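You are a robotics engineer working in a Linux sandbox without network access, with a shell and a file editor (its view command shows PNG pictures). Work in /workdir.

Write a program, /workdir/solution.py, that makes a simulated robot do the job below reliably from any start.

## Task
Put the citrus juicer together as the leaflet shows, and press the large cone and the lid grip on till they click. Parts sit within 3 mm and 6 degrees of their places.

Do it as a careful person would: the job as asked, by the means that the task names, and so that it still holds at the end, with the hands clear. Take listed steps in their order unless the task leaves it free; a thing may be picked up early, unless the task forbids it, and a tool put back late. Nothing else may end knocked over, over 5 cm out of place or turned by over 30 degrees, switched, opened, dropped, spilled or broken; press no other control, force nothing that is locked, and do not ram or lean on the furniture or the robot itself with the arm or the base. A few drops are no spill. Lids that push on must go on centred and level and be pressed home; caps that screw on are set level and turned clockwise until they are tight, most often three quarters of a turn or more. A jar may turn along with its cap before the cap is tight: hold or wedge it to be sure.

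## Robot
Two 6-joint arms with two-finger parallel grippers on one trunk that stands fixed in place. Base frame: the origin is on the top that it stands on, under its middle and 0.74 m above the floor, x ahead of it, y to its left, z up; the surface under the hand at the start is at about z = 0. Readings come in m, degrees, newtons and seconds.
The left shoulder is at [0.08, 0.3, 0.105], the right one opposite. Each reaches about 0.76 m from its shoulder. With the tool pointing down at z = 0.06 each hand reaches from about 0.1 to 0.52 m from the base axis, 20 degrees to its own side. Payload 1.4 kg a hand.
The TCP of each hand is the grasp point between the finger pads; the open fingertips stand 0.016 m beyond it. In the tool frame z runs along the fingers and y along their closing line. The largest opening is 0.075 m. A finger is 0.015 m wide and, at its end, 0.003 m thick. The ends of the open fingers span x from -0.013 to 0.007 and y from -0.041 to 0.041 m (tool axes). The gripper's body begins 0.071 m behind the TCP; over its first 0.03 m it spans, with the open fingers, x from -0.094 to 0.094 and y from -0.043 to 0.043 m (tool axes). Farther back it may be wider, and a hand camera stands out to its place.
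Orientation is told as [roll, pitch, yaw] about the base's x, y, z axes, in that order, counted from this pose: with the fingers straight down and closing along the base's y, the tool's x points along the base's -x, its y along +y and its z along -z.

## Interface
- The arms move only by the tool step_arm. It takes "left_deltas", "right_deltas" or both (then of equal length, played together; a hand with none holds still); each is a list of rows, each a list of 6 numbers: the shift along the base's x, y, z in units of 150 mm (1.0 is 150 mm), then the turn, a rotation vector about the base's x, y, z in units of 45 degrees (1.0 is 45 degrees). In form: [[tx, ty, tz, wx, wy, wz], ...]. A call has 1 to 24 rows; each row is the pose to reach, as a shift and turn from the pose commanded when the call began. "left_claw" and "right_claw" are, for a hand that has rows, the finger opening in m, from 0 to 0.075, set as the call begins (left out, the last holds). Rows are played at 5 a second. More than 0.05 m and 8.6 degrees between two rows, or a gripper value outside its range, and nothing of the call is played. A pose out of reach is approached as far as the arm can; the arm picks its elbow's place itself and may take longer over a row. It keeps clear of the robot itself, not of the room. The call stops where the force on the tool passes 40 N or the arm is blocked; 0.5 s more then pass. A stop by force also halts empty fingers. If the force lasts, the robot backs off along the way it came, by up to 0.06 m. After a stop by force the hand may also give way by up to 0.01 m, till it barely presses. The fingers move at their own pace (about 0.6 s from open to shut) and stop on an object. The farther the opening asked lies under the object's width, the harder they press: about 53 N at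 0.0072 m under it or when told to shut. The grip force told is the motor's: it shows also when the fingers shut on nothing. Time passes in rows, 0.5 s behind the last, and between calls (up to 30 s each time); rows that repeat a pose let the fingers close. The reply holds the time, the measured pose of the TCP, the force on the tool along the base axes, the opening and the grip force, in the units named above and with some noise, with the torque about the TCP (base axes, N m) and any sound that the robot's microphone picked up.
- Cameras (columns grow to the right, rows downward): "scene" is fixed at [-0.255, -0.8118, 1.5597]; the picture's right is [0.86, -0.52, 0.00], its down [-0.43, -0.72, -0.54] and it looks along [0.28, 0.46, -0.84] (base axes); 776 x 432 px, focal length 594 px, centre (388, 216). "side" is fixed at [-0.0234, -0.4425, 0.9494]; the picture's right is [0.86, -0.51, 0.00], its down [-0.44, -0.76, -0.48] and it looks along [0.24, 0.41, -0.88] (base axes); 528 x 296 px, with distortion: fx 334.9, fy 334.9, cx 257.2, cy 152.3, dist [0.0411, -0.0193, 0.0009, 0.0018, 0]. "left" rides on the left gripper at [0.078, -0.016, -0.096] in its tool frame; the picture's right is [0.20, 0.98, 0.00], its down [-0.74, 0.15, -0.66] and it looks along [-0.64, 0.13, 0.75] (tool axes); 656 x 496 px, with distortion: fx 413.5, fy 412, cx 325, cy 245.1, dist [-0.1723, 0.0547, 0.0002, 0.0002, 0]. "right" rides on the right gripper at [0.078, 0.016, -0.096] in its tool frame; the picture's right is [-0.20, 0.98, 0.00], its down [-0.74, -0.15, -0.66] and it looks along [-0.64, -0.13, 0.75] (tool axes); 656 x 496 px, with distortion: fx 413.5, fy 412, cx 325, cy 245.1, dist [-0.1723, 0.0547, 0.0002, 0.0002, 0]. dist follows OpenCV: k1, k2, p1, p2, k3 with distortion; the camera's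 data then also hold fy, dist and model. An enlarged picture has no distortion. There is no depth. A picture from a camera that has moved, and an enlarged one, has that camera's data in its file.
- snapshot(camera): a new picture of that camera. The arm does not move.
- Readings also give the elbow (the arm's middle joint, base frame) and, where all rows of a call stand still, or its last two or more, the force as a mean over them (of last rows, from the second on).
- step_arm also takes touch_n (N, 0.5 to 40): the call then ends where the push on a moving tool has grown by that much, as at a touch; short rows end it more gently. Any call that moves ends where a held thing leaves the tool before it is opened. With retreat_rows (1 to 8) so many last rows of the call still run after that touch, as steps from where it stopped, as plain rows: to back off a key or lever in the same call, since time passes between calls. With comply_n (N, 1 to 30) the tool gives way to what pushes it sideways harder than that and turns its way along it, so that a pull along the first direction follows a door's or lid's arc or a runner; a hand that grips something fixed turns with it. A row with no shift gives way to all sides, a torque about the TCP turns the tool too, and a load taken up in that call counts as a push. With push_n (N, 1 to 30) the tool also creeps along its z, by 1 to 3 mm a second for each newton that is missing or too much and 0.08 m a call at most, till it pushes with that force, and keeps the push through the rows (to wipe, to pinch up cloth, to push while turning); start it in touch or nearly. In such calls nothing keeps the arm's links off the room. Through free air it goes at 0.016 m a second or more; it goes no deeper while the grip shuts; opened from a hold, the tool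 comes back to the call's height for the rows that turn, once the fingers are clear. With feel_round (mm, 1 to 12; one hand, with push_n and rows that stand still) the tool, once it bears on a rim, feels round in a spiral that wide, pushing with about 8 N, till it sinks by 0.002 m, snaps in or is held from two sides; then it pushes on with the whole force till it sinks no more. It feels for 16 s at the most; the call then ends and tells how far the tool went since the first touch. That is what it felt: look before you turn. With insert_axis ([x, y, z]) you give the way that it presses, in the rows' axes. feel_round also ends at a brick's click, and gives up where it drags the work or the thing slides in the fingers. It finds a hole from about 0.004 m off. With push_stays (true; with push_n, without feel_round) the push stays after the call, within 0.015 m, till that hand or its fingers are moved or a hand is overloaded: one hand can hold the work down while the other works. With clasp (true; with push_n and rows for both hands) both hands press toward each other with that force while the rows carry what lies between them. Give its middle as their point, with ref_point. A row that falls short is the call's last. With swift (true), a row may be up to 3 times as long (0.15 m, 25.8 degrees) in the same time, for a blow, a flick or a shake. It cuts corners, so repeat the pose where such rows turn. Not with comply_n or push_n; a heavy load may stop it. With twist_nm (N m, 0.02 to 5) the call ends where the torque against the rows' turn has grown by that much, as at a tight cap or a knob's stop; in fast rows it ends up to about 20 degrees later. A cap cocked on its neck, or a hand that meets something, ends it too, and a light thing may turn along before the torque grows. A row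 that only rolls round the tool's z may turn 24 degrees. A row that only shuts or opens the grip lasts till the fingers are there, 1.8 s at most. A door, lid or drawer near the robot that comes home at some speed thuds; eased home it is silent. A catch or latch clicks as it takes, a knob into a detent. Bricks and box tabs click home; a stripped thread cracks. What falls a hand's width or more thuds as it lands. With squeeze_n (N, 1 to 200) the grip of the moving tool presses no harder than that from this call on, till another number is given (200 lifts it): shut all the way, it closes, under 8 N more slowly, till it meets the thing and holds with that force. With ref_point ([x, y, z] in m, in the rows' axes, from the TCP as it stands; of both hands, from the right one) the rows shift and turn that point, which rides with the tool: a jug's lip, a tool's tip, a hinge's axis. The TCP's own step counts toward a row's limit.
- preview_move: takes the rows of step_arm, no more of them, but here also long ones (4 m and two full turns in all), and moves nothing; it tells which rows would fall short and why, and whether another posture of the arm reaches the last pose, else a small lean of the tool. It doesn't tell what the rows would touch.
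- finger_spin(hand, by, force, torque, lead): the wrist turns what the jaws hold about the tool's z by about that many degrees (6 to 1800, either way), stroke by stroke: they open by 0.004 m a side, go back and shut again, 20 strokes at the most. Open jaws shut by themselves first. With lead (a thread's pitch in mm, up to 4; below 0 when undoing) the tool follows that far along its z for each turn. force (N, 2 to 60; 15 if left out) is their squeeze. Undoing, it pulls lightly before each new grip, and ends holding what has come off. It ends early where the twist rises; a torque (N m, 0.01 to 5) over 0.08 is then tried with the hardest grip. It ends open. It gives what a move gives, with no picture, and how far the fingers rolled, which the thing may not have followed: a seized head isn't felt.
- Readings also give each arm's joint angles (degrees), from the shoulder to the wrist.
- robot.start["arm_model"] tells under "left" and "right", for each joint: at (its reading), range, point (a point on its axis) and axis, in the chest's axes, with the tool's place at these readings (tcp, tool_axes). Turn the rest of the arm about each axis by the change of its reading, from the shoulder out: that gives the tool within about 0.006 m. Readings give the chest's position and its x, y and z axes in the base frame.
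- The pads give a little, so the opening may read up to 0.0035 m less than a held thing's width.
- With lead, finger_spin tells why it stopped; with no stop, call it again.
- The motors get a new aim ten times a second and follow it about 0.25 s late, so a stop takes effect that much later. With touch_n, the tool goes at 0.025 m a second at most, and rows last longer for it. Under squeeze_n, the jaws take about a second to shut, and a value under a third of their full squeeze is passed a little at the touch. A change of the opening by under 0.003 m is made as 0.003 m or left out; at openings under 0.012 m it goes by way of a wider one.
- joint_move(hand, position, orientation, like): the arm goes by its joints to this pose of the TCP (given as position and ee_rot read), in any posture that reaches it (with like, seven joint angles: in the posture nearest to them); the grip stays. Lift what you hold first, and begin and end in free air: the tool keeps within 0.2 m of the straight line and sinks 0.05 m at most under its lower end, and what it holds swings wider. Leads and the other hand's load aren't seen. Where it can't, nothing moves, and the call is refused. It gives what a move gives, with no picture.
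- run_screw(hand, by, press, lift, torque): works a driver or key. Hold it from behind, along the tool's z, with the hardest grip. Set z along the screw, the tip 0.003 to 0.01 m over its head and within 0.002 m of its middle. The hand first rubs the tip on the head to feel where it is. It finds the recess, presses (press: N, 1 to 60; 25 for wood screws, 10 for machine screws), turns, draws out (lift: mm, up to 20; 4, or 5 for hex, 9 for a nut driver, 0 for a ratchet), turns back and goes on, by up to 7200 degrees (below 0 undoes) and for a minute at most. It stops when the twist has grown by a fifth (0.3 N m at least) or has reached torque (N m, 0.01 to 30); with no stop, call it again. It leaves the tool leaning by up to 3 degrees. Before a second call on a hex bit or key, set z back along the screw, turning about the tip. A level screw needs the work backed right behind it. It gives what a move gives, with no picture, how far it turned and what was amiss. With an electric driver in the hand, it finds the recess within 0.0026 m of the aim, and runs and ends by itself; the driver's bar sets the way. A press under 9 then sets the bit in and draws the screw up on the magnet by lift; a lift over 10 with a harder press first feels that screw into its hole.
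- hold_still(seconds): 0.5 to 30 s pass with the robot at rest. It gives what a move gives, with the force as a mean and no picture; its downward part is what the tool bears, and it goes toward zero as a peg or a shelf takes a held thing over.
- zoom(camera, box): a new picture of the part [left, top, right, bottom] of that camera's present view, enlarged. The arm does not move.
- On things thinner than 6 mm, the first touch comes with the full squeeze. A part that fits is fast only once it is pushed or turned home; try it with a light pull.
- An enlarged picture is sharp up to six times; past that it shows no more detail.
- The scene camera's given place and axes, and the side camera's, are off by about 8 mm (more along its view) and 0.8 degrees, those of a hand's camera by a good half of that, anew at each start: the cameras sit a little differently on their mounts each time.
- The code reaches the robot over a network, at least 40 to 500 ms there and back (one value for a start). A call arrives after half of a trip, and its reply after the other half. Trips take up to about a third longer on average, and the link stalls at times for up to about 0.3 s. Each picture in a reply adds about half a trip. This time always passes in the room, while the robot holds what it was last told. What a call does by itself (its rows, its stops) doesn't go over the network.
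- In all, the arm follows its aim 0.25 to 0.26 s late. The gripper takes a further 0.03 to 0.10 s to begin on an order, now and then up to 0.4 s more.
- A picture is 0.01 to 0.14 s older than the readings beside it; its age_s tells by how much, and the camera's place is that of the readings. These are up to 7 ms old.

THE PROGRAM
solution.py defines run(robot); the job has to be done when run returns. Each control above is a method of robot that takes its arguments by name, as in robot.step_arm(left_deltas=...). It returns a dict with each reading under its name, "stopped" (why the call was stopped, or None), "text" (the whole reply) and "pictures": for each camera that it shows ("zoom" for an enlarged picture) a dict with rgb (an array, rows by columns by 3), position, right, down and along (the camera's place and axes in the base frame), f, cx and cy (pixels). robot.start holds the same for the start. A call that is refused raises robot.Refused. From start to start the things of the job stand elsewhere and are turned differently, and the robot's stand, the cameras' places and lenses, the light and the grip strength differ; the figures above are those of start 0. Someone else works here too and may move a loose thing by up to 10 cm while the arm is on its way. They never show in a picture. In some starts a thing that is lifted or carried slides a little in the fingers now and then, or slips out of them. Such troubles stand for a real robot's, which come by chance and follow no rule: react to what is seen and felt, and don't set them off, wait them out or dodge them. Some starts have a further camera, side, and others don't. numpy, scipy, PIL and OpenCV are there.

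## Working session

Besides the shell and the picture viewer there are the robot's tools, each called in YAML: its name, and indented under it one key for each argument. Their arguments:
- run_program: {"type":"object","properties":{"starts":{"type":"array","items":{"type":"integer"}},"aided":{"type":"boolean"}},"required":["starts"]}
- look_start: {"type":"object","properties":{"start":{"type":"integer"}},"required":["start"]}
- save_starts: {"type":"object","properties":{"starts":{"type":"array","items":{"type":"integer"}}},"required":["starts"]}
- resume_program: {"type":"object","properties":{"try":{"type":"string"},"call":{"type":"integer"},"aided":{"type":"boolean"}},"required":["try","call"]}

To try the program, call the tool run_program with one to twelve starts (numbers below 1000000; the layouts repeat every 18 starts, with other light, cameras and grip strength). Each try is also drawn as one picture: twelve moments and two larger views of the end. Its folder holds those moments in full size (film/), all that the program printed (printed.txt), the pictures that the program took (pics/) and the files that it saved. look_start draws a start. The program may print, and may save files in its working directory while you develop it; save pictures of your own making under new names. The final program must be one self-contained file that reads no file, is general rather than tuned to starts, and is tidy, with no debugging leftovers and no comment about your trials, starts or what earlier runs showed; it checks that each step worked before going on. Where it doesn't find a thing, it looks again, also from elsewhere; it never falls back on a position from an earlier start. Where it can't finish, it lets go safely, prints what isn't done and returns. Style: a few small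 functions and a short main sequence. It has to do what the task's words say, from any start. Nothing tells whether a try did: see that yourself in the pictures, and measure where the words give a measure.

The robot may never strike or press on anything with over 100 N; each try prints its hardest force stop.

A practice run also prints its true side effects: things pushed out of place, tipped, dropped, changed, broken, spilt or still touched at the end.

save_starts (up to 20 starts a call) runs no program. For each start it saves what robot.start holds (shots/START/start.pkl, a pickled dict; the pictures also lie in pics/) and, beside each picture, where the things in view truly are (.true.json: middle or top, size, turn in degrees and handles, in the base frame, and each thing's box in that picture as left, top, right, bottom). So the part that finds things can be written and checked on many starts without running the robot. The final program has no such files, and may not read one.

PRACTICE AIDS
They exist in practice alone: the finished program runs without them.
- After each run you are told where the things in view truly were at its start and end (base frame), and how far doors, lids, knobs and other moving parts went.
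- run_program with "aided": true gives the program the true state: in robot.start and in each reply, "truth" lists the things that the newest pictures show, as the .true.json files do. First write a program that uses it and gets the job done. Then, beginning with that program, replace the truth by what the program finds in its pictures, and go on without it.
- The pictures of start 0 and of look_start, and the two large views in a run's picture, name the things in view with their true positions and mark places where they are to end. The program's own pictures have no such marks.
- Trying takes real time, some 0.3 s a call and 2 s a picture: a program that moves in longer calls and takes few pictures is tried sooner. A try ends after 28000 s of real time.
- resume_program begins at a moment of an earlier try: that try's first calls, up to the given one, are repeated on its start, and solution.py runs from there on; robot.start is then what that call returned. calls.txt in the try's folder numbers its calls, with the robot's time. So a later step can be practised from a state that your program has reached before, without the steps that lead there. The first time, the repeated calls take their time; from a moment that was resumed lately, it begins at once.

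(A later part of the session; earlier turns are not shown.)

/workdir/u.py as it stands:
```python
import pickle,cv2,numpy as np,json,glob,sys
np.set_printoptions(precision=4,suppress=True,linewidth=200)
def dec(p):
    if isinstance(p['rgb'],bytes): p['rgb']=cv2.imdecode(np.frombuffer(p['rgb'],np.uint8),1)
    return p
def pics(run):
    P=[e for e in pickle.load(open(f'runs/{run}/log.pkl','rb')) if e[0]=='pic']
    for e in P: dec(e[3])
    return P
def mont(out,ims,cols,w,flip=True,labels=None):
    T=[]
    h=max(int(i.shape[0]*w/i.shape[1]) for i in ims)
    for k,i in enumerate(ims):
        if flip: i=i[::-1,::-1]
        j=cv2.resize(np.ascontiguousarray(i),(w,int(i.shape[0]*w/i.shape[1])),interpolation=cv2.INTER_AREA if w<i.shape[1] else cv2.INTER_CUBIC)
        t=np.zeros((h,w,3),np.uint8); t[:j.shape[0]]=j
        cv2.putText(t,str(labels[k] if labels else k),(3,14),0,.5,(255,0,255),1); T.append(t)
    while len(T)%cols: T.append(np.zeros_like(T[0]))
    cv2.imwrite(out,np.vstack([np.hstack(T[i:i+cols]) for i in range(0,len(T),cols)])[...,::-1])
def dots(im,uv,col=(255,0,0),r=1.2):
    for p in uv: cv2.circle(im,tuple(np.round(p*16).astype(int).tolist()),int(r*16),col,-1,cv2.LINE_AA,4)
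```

```bash
cd /workdir && cat src/f_*.py src/g_*.py src/h_*.py; cat devfoot.py mk.sh lg.sh show.py
```

```text
# ---------------------------------------------------------------- the cell, and planning in it

BOARD = .008
PERCHES = np.radians([(0, -12, 78, 92, 90, 0), (0, 2, 72, 62, 90, 0)])


class Cell:
    """The robot and the parts."""

    def __init__(self, robot):
        self.robot, self.belief = robot, Belief()
        self.arms = [Arm(self, 'left'), Arm(self, 'right')]
        self.base = Part(self.belief, 'motor base', BASE)
        self.steps = [Part(self.belief, design.name, design.shape, design) for design in STEPS]
        self.shaft, self.jug = self.steps[:2]
        self.socket = Part(self.belief, 'socket', SOCKET, carrier=self.base, local=raised(np.eye(4), .0553))
        self.handle = Part(self.belief, 'handle', HANDLE, carrier=self.jug)
        self.holder = Part(self.belief, 'holder', HOLDER)
        self.parts = [self.base, *self.steps, self.socket, self.handle, self.holder]
        self.stack = [self.base]

    def call(self, control, **arguments):
        try:
            reply = getattr(self.robot, control)(**arguments)
        except self.robot.Refused as refusal:
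            raise Setback(str(refusal)) from None
        if control != 'zoom':
            for arm in self.arms:
                arm.read(reply)
        return reply

    def other(self, arm):
        return self.arms[arm is self.arms[0]]

    def host(self, part):
        return next(p for p in self.parts if p.name == part.design.host)

    def blockers(self, arm, part):
        """The other hand and the parts that may hide a part from an arm's camera."""
        other = self.other(arm)
        hand = [(solid, other.place() @ at) for solid, at in other.solids(other.opening)]
        return hand + [(p.shape, p.place()) for p in [self.base, *self.steps, self.holder]
                       if p.known and p is not part and not p.shape.clear
                       and not (part is self.socket and p is self.base)]


class Room:
    """The free room for an arm. Parts that it works on may come closer; so may a load's foot."""

    def __init__(self, arm, close=(), absent=(), alone=False):
        cell, self.arm = arm.cell, arm
        known = [p for p in cell.parts if p.known]
        carried = [p for p in known if arm in (p.carrier, getattr(p.carrier, 'carrier', None))]
        self.load = [(p.shape.hull, inv(arm.place()) @ p.place()) for p in carried if p not in absent]
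        clouds = [(apply(p.place(), p.shape.skin), .01 * (p in close)) for p in known
                  if p not in carried and p not in absent]
        post = np.mean([a.shoulder for a in cell.arms], 0) * [0, 1, 0] - .03 * X
        clouds.append((apply(pose(shift=post), POST.skin), 0))
        if not alone:
            other = cell.other(arm)
            tool, _, joints = other.posture(other.joints)
            clouds += [(apply(tool @ at, solid.skin), -.01) for solid, at in other.solids(other.opening)]
            clouds.append((np.linspace(joints[:3], joints[1:4], 10).reshape(-1, 3), -.05))
        self.points = np.vstack([points for points, _ in clouds])
        self.spare = np.concatenate([np.full(len(points), spare) for points, spare in clouds])
        self.front = max([p.middle()[0] + p.shape.radius for p in known if p not in carried] + [.48])

    def clearance(self, joints, opening, floor=BOARD):
        """The least gap between the arm and anything else. floor: how low the fingers may come."""
        tool, _, pivots = self.arm.posture(joints)
        near = norm(self.points - apply(tool, -.08 * Z), axis=1) < .26
        gaps = []
        for i, (solid, at) in enumerate(self.arm.solids(opening) + self.load):
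            corners = apply(tool @ at, solid.corners)
            gaps += [(solid.gaps(apply(inv(tool @ at), self.points[near])) + self.spare[near]).min(initial=1),
                     corners[:, 2].min() - (floor if i < 2 else BOARD),
                     (self.front + .03 + .35 * corners[:, 2] - corners[:, 0]).min()]
        for a, b in zip(pivots[1:3], pivots[2:4]):
            along = np.clip((self.points - a) @ (b - a) / norm(b - a) ** 2, 0, 1)
            gaps.append((norm(self.points - a - along[:, None] * (b - a), axis=1) + self.spare).min() - .035)
        return min(gaps)


def sweep(arm, start, end):
    """A gentle path in the joints from one posture to another."""
    poses = arm.chain.forward(np.linspace(start, end, 11))[0]
    steps = change(poses[:-1], poses[1:])
    count = int(16 * max(norm(steps[:, :3], axis=1).max() / .04, norm(steps[:, 3:], axis=1).max() / (6 * DEG))) + 3
    return start + np.outer(1 - np.cos(np.pi * np.arange(1, count + 1) / count), end - start) / 2


def perch(style, heading):
    return np.r_[heading, PERCHES[style, 1:]]


def travel(arm, goal, opening=None):
    """Go to a posture by the first way that is free: directly or by raised postures."""
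    room, start = Room(arm), arm.joints
    width = max(arm.opening, opening or 0)
    wanted = min(.025, room.clearance(start, width), room.clearance(goal, width)) - .002
    headings = [[(start[0] + goal[0]) / 2], [start[0]], [goal[0]], [start[0], goal[0]]]
    ways = [[]] + [[perch(style, h) for h in stops] for stops in headings for style in range(len(PERCHES))]
    best, best_gap = None, -np.inf
    for way in ways:
        stops = [start, *way, goal]
        path = np.vstack([sweep(arm, a, b) for a, b in zip(stops, stops[1:])])
        gap = min(room.clearance(joints, width) for joints in path)
        if gap > best_gap + .002:
            best, best_gap = path, gap
        if gap >= wanted:
            break
    if best_gap < min(wanted, .005):
        raise Setback('no way is free')
    stop = arm.play(best, opening)
    if stop:
        raise Setback(stop)


def park(arm):
    goal = perch(0, np.sign(arm.shoulder[1]) * arm.chain.axes[0, 2] * 25 * DEG)
    if norm(arm.joints - goal) > .15:
        travel(arm, goal, None if arm.load else WIDEST)


def view_from(arm, points, part=None, slope=45 * DEG, distance=.28, aside=0., clear=.03):
    """Go where the camera shows these points, as near as may be to the wished slope, distance and
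    bearing of its look. Tells whether there is such a place."""
    target, room = points.mean(0), Room(arm)
    sight = unit(arm.eye[:3, 2] - .33 * arm.eye[:3, 1])
    turn, tilt, length = grid(np.arange(-60, 61, 15) * DEG, np.arange(-20, 66, 10) * DEG,
                              distance * np.array([.8, 1, 1.2, 1.45, 1.75]))
    tools = pointing(arm.bearing(target) + turn, tilt)
    tools[:, :3, 3] = target - (tools[:, :3, :3] @ (arm.eye[:3, 3] + np.outer(length, sight))[..., None])[..., 0]
    joints, leeway = arm.solve(tools)
    cost = abs(np.arcsin(-tools[:, 2, :3] @ sight) - slope) + abs(np.log(length / distance)) + .5 * abs(turn - aside)
    blockers, best, best_cost = arm.cell.blockers(arm, part), None, np.inf
    for i in np.argsort(cost):
        if cost[i] < best_cost and leeway[i] > 6 * DEG and room.clearance(joints[i], WIDEST, .05) > clear:
            view = arm.view(tools[i], WIDEST)
            view.blockers += blockers
            total = cost[i] + 2 * (1 - view.shows(points).mean())
            if total < best_cost:
                best, best_cost = joints[i], total
    if best is not None:
        travel(arm, best, WIDEST)
    return best is not None


def inspect(arm, part, **wishes):
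    return view_from(arm, apply(part.place(), part.shape.skin[::7]), part, **wishes)


LEANS = np.arange(-180, 180, 5) * DEG


def span(part):
    """How wide the fingers open to take a part."""
    return min(part.design.pinch[2] + .02, WIDEST)


def grasps(part, spins):
    """Tool poses in a part's frame: for each side and lean, at each spin about its axis."""
    radius, height, _ = part.design.pinch
    side, lean, spin = grid([1, -1] if radius else [0], LEANS, spins)
    pads = pose(np.outer(spin, Z)) @ pose(shift=np.outer(side * radius, Y) + height * Z)
    return (pads @ pointing(0, lean) @ pose(shift=-PAD * Z)).reshape(-1, len(spins), 4, 4)


def ratings(room, part, at, rise, spins):
    """For each side and lean: how well the arm holds the part at this pose and rise above it
    (0: not at all, 1: easily), and the best tool pose."""
    arm, tools = room.arm, at @ grasps(part, spins)
    floor = apply(at, part.shape.skin)[:, 2].min() - .012
    rating = np.zeros(tools.shape[:2])
    tried = np.argwhere((tools[..., 2, 2] < -.15) & (abs(tools[..., 2, 1]) < .45))
    joints, leeway = arm.solve(raised(tools[tuple(tried.T)][:, None], np.array([0, rise])))
    ease = np.minimum(leeway.min(1) / (15 * DEG), 1) - .06 * norm(joints[:, 0, 4:] - [np.pi / 2, 0], axis=1) \
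        - .1 * joints[:, 0, 1].clip(0) ** 2
    for k in np.argsort(-ease):
        if ease[k] > max(rating[tried[k, 0]].max(), .1):
            gap = min(room.clearance(q, span(part), floor) for q in joints[k])
            rating[tuple(tried[k])] = max(min(ease[k], ease[k] * gap / .012), 0)
    return rating.max(1), tools[np.arange(len(tools)), rating.argmax(1)]


# ---------------------------------------------------------------- finding the parts

def scan(arm, wanted):
    """Take a wide picture, measure the known parts in it and seek the wanted ones."""
    cell, view = arm.cell, arm.picture()
    for part in sorted([cell.base, *cell.steps], key=lambda p: not p.known):
        if part in wanted and not part.known:
            detect(arm, view, part)
        elif part.known and part not in cell.stack[1:]:
            arm.aim(view, part)
            if view.shows(apply(part.place(), part.shape.skin[::7])).mean() > .6:
                arm.measure(view, part)


def spot(x, y):
    return np.column_stack(grid([x - .1, x, x + .1], [y - .1, y, y + .1], [.02]))


def survey(cell):
    """Raise the hands, find where each camera sits on its hand, and find all parts."""
    for arm in cell.arms:
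        arm.glide(pose(shift=arm.place()[:3, 3] * [1, 1, 0] + .2 * Z) @ pointing(0, 22 * DEG), .02)
        arm.look(arm.fingers)
    for arm in cell.arms:
        park(arm)
        arm.look(arm.fingers)
    for arm in cell.arms:
        side = np.sign(arm.shoulder[1])
        for x, y in ((.38, .38), (.36, .2), (.3, .0)):
            if view_from(arm, spot(x, side * y), slope=55 * DEG, distance=.38, clear=.1):
                scan(arm, [cell.base, *cell.steps])
        for aside in (-30 * DEG, 30 * DEG):
            inspect(arm, cell.base, slope=(50 + aside / DEG / 2) * DEG, aside=aside)
            arm.look(cell.base)
            scan(arm, [cell.base, *cell.steps])
        arm.find_turn(cell.socket, 60 * DEG)
        park(arm)
    cell.holder.local = pose(shift=cell.shaft.place()[:3, 3])
    cell.handle.local = np.eye(4)
    arm = cell.arms[0]
    inspect(arm, cell.jug)
    arm.look(cell.jug)
    arm.find_turn(cell.handle, 2 * np.pi)
    inspect(arm, cell.shaft)
    arm.look(cell.shaft)
    arm.find_turn(cell.shaft, 60 * DEG)


# ---------------------------------------------------------------- the job

def spins(part):
    return np.arange(0, 360, 15) * DEG if not part.shape.keyed else np.arange(30, 360, 60) * DEG


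def seat(cell, part):
    """The pose at which a part belongs."""
    base = cell.socket.place() if part is cell.shaft else cell.base.place()
    return pose(shift=cell.base.place()[:3, 3] - base[:3, 3]) @ base @ pose(shift=part.design.seat * Z)


def pick_rise(part):
    return part.shape.height - part.design.pinch[1] + .025


def place_rise(part):
    return part.design.entry - part.design.seat + .015


def plan(cell, part):
    """The arm, and its tool poses to take a part and to seat it."""
    options = []
    for arm in cell.arms:
        takes = ratings(Room(arm, [part], alone=True), part, part.place(), pick_rise(part), spins(part))
        seats = ratings(Room(arm, cell.stack, [part], True), part, seat(cell, part), place_rise(part), spins(part))
        rating = np.minimum(takes[0], seats[0]) + .2 * takes[0] * seats[0]
        k = rating.argmax()
        options.append((rating[k], arm, takes[1][k], seats[1][k]))
    return max(options, key=lambda option: option[0])


def pick(arm, part, tool):
    """Take a part with the tool at this pose."""
    grasp = inv(part.place()) @ tool
    travel(arm, arm.solve(raised(tool, pick_rise(part)))[0], span(part))
    if not arm.look(part, .03):
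        raise Setback(f'the {part.name} is not where it was')
    arm.settle(raised(part.place() @ grasp, pick_rise(part) - .012), .002)
    arm.look(part)
    arm.glide(raised(part.place() @ grasp, .006), touch_n=12)
    arm.look(part)
    arm.settle(part.place() @ grasp, .0012, touch_n=10)
    arm.grip(0)
    if abs(arm.opening + .001 - part.design.pinch[2]) > .004:
        raise Setback(f'the fingers missed the {part.name}')
    part.hand_to(arm)
    arm.load = part
    part.unsettle(.002, 2 * DEG)
    arm.glide(raised(arm.place(), pick_rise(part)))
    arm.look(part, .01)


def over_seat(cell, part, tool, height):
    """The tool pose, near this one, that holds the part on its host's axis at a height over the base."""
    host, base, at = cell.host(part).place(), cell.base.place(), tool @ part.local
    axis = base[:3, 2]
    point = host[:3, 3] + host[:3, 2] * (height - (host[:3, 3] - base[:3, 3]) @ axis)
    at = changed(at, np.r_[point - at[:3, 3], turn_between(at[:3, 2], axis)])
    if part.shape.keyed:
        at = at @ pose(Z * ((change(at, host)[3:] @ axis + 30 * DEG) % (60 * DEG) - 30 * DEG))
    return at @ inv(part.local)


def height_of(cell, part):
    return (inv(cell.base.place()) @ part.place())[2, 3]


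def watch(cell, arm, part):
    for eye in (cell.other(arm), arm):
        for thing in (cell.base, cell.host(part), part):
            eye.look(thing)


def insert(cell, arm, part, tool):
    design = part.design
    travel(arm, arm.solve(over_seat(cell, part, tool, design.entry + .015))[0])
    points = np.vstack([apply(p.place(), p.shape.skin[::len(p.shape.skin) // 60]) for p in (part, cell.host(part), cell.base)])
    view_from(cell.other(arm), points, part, slope=25 * DEG, distance=.3)
    watch(cell, arm, part)
    arm.settle(over_seat(cell, part, arm.place(), design.entry + .006), .001)
    watch(cell, arm, part)
    arm.settle(over_seat(cell, part, arm.place(), design.entry + .004), .0007)
    height = design.entry - .006
    while True:
        stop = arm.glide(over_seat(cell, part, arm.place(), height), .004, touch_n=8)
        if stop or height < design.seat - .008:
            break
        height = max(height - .02, design.seat - .009)
    watch(cell, arm, part)
    if design.click:
        arm.play([arm.joints] * 15, push_n=25, insert_axis=[0, 0, -1])
        watch(cell, arm, part)
    part.hand_to(cell.base)
    arm.load = None
    cell.stack.append(part)
    arm.grip(span(part))
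    part.unsettle(.002, 2 * DEG)
    arm.glide(raised(arm.place(), max(pick_rise(part), .185 - design.seat - design.pinch[1])))
    watch(cell, arm, part)


def run(robot):
    cell = Cell(robot)
    survey(cell)
    for part in cell.steps:
        rating, arm, take, put = plan(cell, part)
        park(cell.other(arm))
        pick(arm, part, take)
        insert(cell, arm, part, put)
    for arm in cell.arms:
        park(arm)


# ======== development only
import pickle, time, traceback
LOG = []; TRUTH = {}; OUT = []
TNAME = {'motor base': 'juicer motor base', 'drive shaft': 'drive shaft', 'jug': 'juice jug', 'collar': 'green collar', 'strainer': 'white strainer', 'pulp disc': 'pulp disc', 'small cone': 'small cone', 'large cone': 'large cone', 'lid': 'juicer lid', 'lid grip': 'lid grip'}
def say(*a): OUT.append(' '.join(str(x) for x in a))
def mm(v): return np.round(np.asarray(v) * 1e3, 1)
def dg(v): return np.round(np.asarray(v) / DEG, 1)
def truepose(t):
    at = pose(Z * t['yaw'] * DEG, t['centre'])
    return at @ pose(shift=[-.019 * ('jug' in t['name']), 0, -t['size'][2] / 2])
def wrap(owner, name, after=None, before=None):
    get = globals().get if owner is None else lambda n: getattr(owner, n)
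    old = get(name)
    if old is None: return
    def new(*a, **k):
        if before: before(*a, **k)
        r = old(*a, **k)
        if after: after(r, *a, **k)
        return r
    if owner is None: globals()[name] = new
    else: setattr(owner, name, new)
NCALL = [0]; NOW = [0]; PIC = [None, -1]
def _call(r, cell, control, **k):
    NCALL[0] += 1; NOW[0] = r.get('t', NOW[0])
    for t in r.get('truth') or []: TRUTH[t['name']] = dict(t, call=NCALL[0])
    LOG.append(('call', NCALL[0], control, k, {n: v for n, v in r.items() if n != 'pictures'}))
    if control != 'zoom':
        ex = [l for l in r['text'].split('\n') if l and not l.startswith(('t:', 'left_', 'right_', 'chest', 'left joints', 'right joints', 'truth'))]
        side = 'left' if 'left_deltas' in k or k.get('hand') == 'left' else 'right'; arm = cell.arms[side == 'right']
        rel = ''
        if arm.load and cell.base.known and norm((arm.load.place() - cell.base.place())[:2, 3]) < .03:
            l = inv(cell.base.place()) @ arm.load.place(); rel = f'load {mm(l[:3,3])} {dg(l[:2,2])}'
        say(f"#{NCALL[0]} t{NOW[0]:.0f} {side[0]} n{len(k.get(side+'_deltas',[]))}", {n: v for n, v in k.items() if 'deltas' not in n} or '', mm(arm.place()[:3, 3]), 'F', r[side + '_wrist_force'], 'w', mm(arm.opening), rel, r['stopped'] or '', ex or '')
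wrap(Cell, 'call', _call)
def _picture(v, arm, *a):
    PIC[:] = v, PIC[1] + 1
    LOG.append(('pic', PIC[1], arm.side, dict(jpg=cv2.imencode('.jpg', v.rgb, [cv2.IMWRITE_JPEG_QUALITY, 92, cv2.IMWRITE_JPEG_SAMPLING_FACTOR, cv2.IMWRITE_JPEG_SAMPLING_FACTOR_444])[1].tobytes(), at=v.at, f=v.f, centre=v.centre, call=NCALL[0], tool=arm.place(), opening=arm.opening, joints=arm.joints, truth={n: t for n, t in TRUTH.items() if n in TNAME.values()})))
wrap(Arm, 'picture', _picture)
_absorb = Arm.absorb
def absorb(self, part, found):
    v = PIC[0]; guess = part.place(); doubt = self.doubt(part)
    uv = v.edges(part.shape, found.at)[0]
    LOG.append(('fit', PIC[1], part.name, dict(score=found.score, at=found.at, guess=guess, cam=v.at.copy(), uv=uv.astype(np.float32), cov=found.cov, doubt=doubt, carrier=getattr(part.carrier, 'side', getattr(part.carrier, 'name', None)),
        blockers=[(next((n for n, s in SHAPES.items() if s is b), None), at) for b, at in v.blockers])))
    inn = v.at[:3, :3].T @ (part.shape.middle(found.at) - part.middle())
    ok = _absorb(self, part, found); t = TRUTH.get(TNAME.get(part.name)); b = TRUTH.get('juicer motor base'); err = ''
    if t and t['call'] >= NCALL[0] - 3:
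        tm = np.array(t['centre']) - (pose(Z * t['yaw'] * DEG)[:3, 0] * .019 if 'jug' in t['name'] else 0)
        err = f"err {mm(part.middle() - tm)} tilt {dg(angle_between(part.place()[:3,2], Z))}/{t['tilt']}"
        if b and norm((tm - b['centre'])[:2]) < .03: err += f" true {mm(tm - b['centre'] + Z * (.0375 - part.shape.height / 2))}"
    if t and part.shape.keyed or part.name in ('socket', 'handle'):
        t = t or (b if part.name == 'socket' else TRUTH.get('juice jug'))
        if t: err += f" yaw {dg(np.arctan2(*part.place()[1::-1, 0]))}/{t['yaw']}"
    say(f"   p{PIC[1]} {self.side[0]} {part.name}: {'ok' if ok else 'NO'} {found.score:.2f} n{len(uv)} inn {mm(inn)} {dg(angle_between(found.at[:3,2], guess[:3,2]))} sd {mm(np.sqrt(np.diag(doubt)[:3].max()))}", err)
    return ok
Arm.absorb = absorb
SHAPES = {n: s for n, s in list(globals().items()) if isinstance(s, (Shape, Solid))} | {'F0': FINGERS[0], 'F1': FINGERS[1]} | {f'H{i}': h for i, h in enumerate(HAND)}
for _n in ('pick', 'insert', 'survey', 'park', 'set_down', 'seek', 'press', 'release', 'check'):
    wrap(None, _n, before=lambda *a, _n=_n, **k: say('==', _n, *[getattr(x, 'name', getattr(x, 'side', '')) for x in a], f'cpu {time.process_time():.0f}'))
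_init = Setback.__init__
def _setback(self, *a): say('!! SETBACK', *a); _init(self, *a)
Setback.__init__ = _setback
def _plan(r, cell, part): say('== plan', part.name, round(r[0], 2), r[1].side, 'tilts', dg(np.arccos(-r[2][2, 2])), dg(np.arccos(-r[3][2, 2])))
wrap(None, 'plan', _plan)
if 'detect' not in globals():
    def detect(arm, view, part):
        t = TRUTH.get(TNAME[part.name])
        if not t: return
        part.local = truepose(t); arm.aim(view, part)
        if view.shows(apply(part.place(), part.shape.skin[::7])).mean() < .6: part.local = None; return
        part.unsettle(.01, 4 * DEG, 0)
        if not arm.measure(view, part): part.local = None
        elif part.name == 'motor base': part.stands_at(0)
_run = run
def run(robot):
    np.set_printoptions(precision=4, suppress=True, linewidth=200)
    for t in robot.start.get('truth') or []: TRUTH[t['name']] = dict(t, call=0)
    LOG.append(('start', {k: v for k, v in robot.start.items() if k != 'pictures'}))
    try: _run(robot)
    except Exception: say(traceback.format_exc())
    finally:
        pickle.dump(LOG, open('log.pkl', 'wb')); open('out.txt', 'w').write('\n'.join(OUT))
        print('\n'.join(l for l in OUT if l.startswith(('!!', 'Trace')))[-900:]); print('calls', NCALL[0], 't', NOW[0], 'cpu', round(time.process_time()))
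#!/bin/sh
# mk.sh [final]: build solution.py from src/
cd /workdir; cat src/[a-h]_*.py > solution.py; [ "$1" = final ] || cat devfoot.py $1 >> solution.py; python -m pyflakes solution.py 2>/dev/null | head; python -c "import ast;ast.parse(open('solution.py').read())"
#!/bin/sh
# lg.sh run from to [grep-v]
sed -n "$2,$3p" runs/$1*/out.txt | grep -Ev "${4:-^$}" | sed -E "s/stopped in row ([0-9]+) \((left|right) hand\): /STOP\1 /; s/the force on the tool changed by as much as was asked[^[]*/touch /; s/; the commanded pose is now the measured one//g; s/(left|right)_claw': (0\.[0-9]{1,4})[0-9]*/claw \2/; s/\. /  /g; s/ +/ /g; s/\[ /[/g; s/ \]/]/g" | cut -c1-${W:-170}
# show.py run cols width pics...  -> v/a.png with fits drawn
from u import *
def load(run): return pickle.load(open(glob.glob(f'runs/{run}*/log.pkl')[0],'rb'))
def rgb(p): return cv2.imdecode(np.frombuffer(p['jpg'],np.uint8),1)
if __name__=='__main__':
    L=load(sys.argv[1]); P={e[1]:e for e in L if e[0]=='pic'}; ims=[]; lab=[]
    for a in sys.argv[4:]:
        i=int(a.rstrip('r')); im=rgb(P[i][3]); im=(255*(im/max(np.percentile(im,99),60)).clip(0,1)**.7).astype(np.uint8); t=f'{i}{P[i][2][0]}'
        for e in L:
            if e[0]=='fit' and e[1]==i and a[-1]!='r': dots(im,e[3]['uv'].clip(-50,2000),(255,0,0),1.3); t+=f" {e[2][:5]} {e[3]['score']:.2f}"
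        ims.append(im); lab.append(t)
    mont('v/a.png',ims,int(sys.argv[2]),int(sys.argv[3]),labels=lab)
```

View /workdir/start0/pics/000_scene.png

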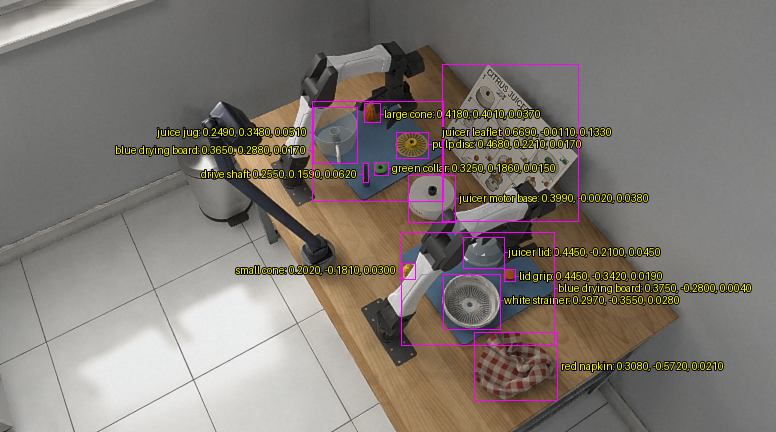

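```bash
cd /workdir && ls runs runs/009* runs/009*/film v; cat u.py; du -sh runs shots
```

```text
runs:
002_start11
003_start16
004_start10
004_start13
005_start28
006_start12
006_start15
006_start7
007_start15
008_start12
009_start12

runs/009_start12:
calls.txt
film
film.png
log.pkl
out.txt
pics
printed.txt
solution.py

runs/009_start12/film:
00_0s.png
01_28s.png
02_54s.png
03_82s.png
04_106s.png
05_136s.png
06_173s.png
07_215s.png
08_281s.png
09_359s.png
10_446s.png
11_526s.png

v:
a.png
b.png
c.png
scenes0.png
scenes1.png
import pickle,cv2,numpy as np,json,glob,sys
np.set_printoptions(precision=4,suppress=True,linewidth=200)
def dec(p):
    if isinstance(p['rgb'],bytes): p['rgb']=cv2.imdecode(np.frombuffer(p['rgb'],np.uint8),1)
    return p
def pics(run):
    P=[e for e in pickle.load(open(f'runs/{run}/log.pkl','rb')) if e[0]=='pic']
    for e in P: dec(e[3])
    return P
def mont(out,ims,cols,w,flip=True,labels=None):
    T=[]
    h=max(int(i.shape[0]*w/i.shape[1]) for i in ims)
    for k,i in enumerate(ims):
        if flip: i=i[::-1,::-1]
        j=cv2.resize(np.ascontiguousarray(i),(w,int(i.shape[0]*w/i.shape[1])),interpolation=cv2.INTER_AREA if w<i.shape[1] else cv2.INTER_CUBIC)
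        t=np.zeros((h,w,3),np.uint8); t[:j.shape[0]]=j
        cv2.putText(t,str(labels[k] if labels else k),(3,14),0,.5,(255,0,255),1); T.append(t)
    while len(T)%cols: T.append(np.zeros_like(T[0]))
    cv2.imwrite(out,np.vstack([np.hstack(T[i:i+cols]) for i in range(0,len(T),cols)])[...,::-1])
def dots(im,uv,col=(255,0,0),r=1.2):
    for p in uv: cv2.circle(im,tuple(np.round(p*16).astype(int).tolist()),int(r*16),col,-1,cv2.LINE_AA,4)
309M	runs
89M	shots
```

```bash
cd /workdir && ls runs/009*/pics | head; ls runs/009*/pics | wc -l; du -sh runs/*; grep -n "==" runs/009*/out.txt | head -60; ls pics
```

```text
000_left.json
000_left.png
000_right.json
000_right.png
000_scene.json
000_scene.png
000_side.json
000_side.png
002_zoom.json
002_zoom.png
342
964K	runs/002_start11
26M	runs/003_start16
1.6M	runs/004_start10
1.4M	runs/004_start13
29M	runs/005_start28
46M	runs/006_start12
36M	runs/006_start15
44M	runs/006_start7
16M	runs/007_start15
6.6M	runs/008_start12
103M	runs/009_start12
1:== survey  cpu 1
6:== park left cpu 1
9:== park right cpu 1
37:== park left cpu 8
70:== park right cpu 12
79:== plan drive shaft 1.16 left tilts 26.4 25.0
80:== park right cpu 14
82:== pick left drive shaft  cpu 14
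99:== insert  left drive shaft  cpu 14
139:== plan jug 1.19 left tilts 34.3 35.0
140:== park right cpu 19
142:== pick left jug  cpu 19
159:== insert  left jug  cpu 20
204:== plan collar 0.49 left tilts 30.0 30.0
205:== park right cpu 28
208:== pick left collar  cpu 29
225:== insert  left collar  cpu 30
268:== plan strainer 1.0 right tilts 30.1 30.0
269:== park left cpu 37
272:== pick right strainer  cpu 38
287:== insert  right strainer  cpu 38
330:== plan pulp disc 0.94 left tilts 30.6 30.0
331:== park right cpu 45
334:== pick left pulp disc  cpu 45
345:== insert  left pulp disc  cpu 46
387:== plan small cone 1.17 left tilts 24.5 25.0
388:== park right cpu 51
391:== pick left small cone  cpu 51
406:== insert  left small cone  cpu 52
```

View /workdir/runs/009_start12/film.png

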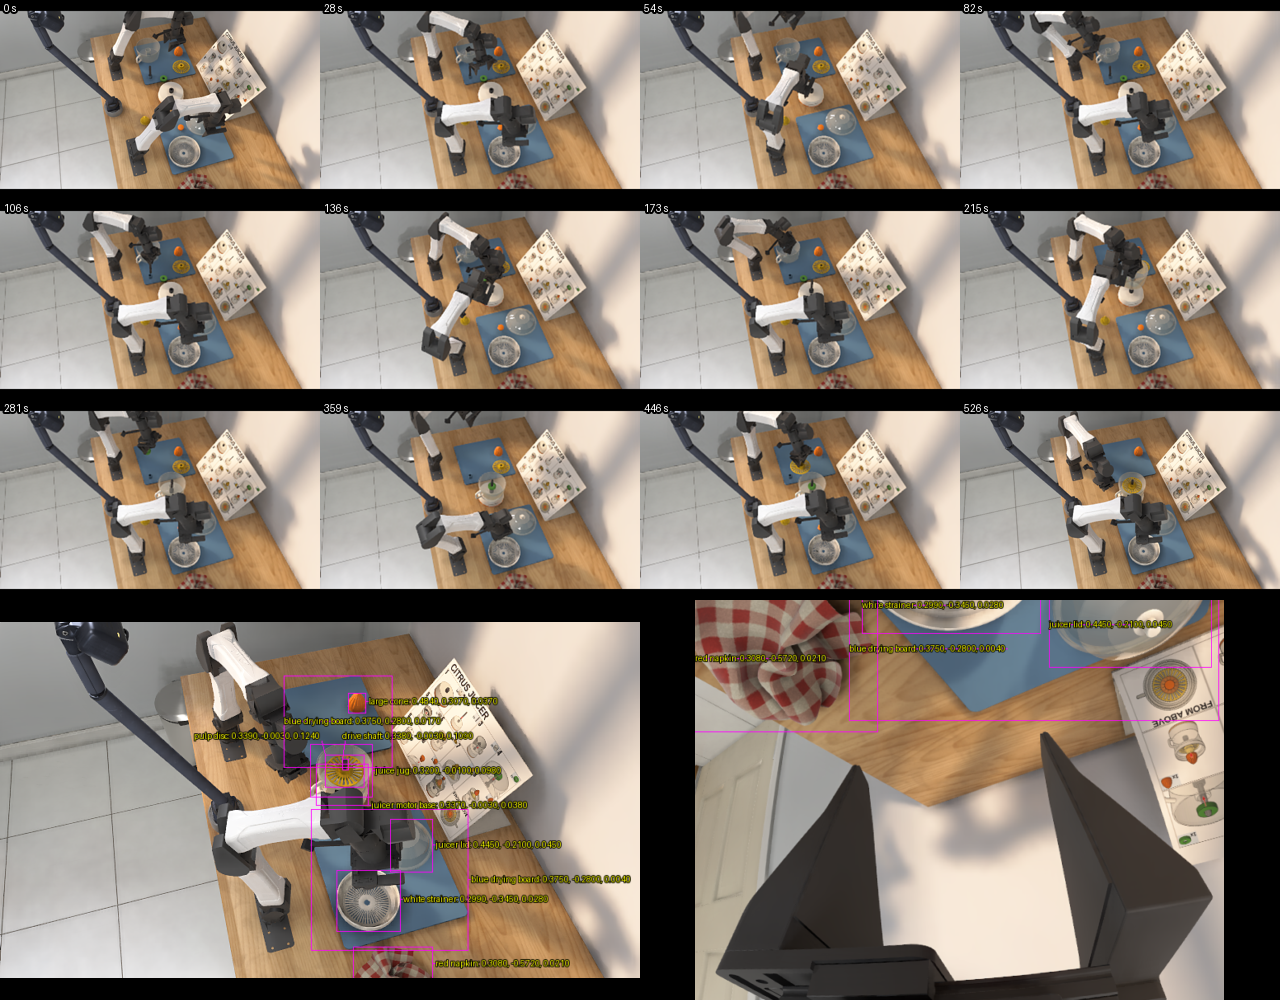

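```bash
cd /workdir && python - <<'E'
from u import *
P=pics('003_start16')
for i,e in enumerate(P): print(i,e[1],e[2],e[3]['rgb'].shape, round(e[3]['f']), end=' | ')
E
```

```text
0 left survey (496, 656, 3) 414 | 1 left survey (496, 656, 3) 414 | 2 left survey (496, 656, 3) 414 | 3 left survey (496, 656, 3) 414 | 4 right survey (496, 656, 3) 414 | 5 right survey (496, 656, 3) 414 | 6 right survey (496, 656, 3) 414 | 7 right survey (496, 656, 3) 414 | 8 left leaf (496, 656, 3) 414 | 9 left  (502, 656, 3) 718 | 10 left  (502, 656, 3) 717 | 11 left leaf (496, 656, 3) 414 | 12 left leaf (496, 656, 3) 414 | 13 left  (502, 656, 3) 889 | 14 left  (502, 656, 3) 888 | 15 left  (502, 656, 3) 932 | 16 left  (502, 656, 3) 929 | 17 right other (496, 656, 3) 414 | 18 right other (496, 656, 3) 414 | 19 left w (496, 656, 3) 414 | 20 left w (496, 656, 3) 414 | 21 left w (496, 656, 3) 414 | 22 right other (496, 656, 3) 414 | 
```

```bash
cd /workdir && python - <<'E'
from u import *
P=pics('003_start16')
mont('v/a.png',[P[i][3]['rgb'] for i in (13,14,15,16)],2,800)
E
```

```text
(no output)
```

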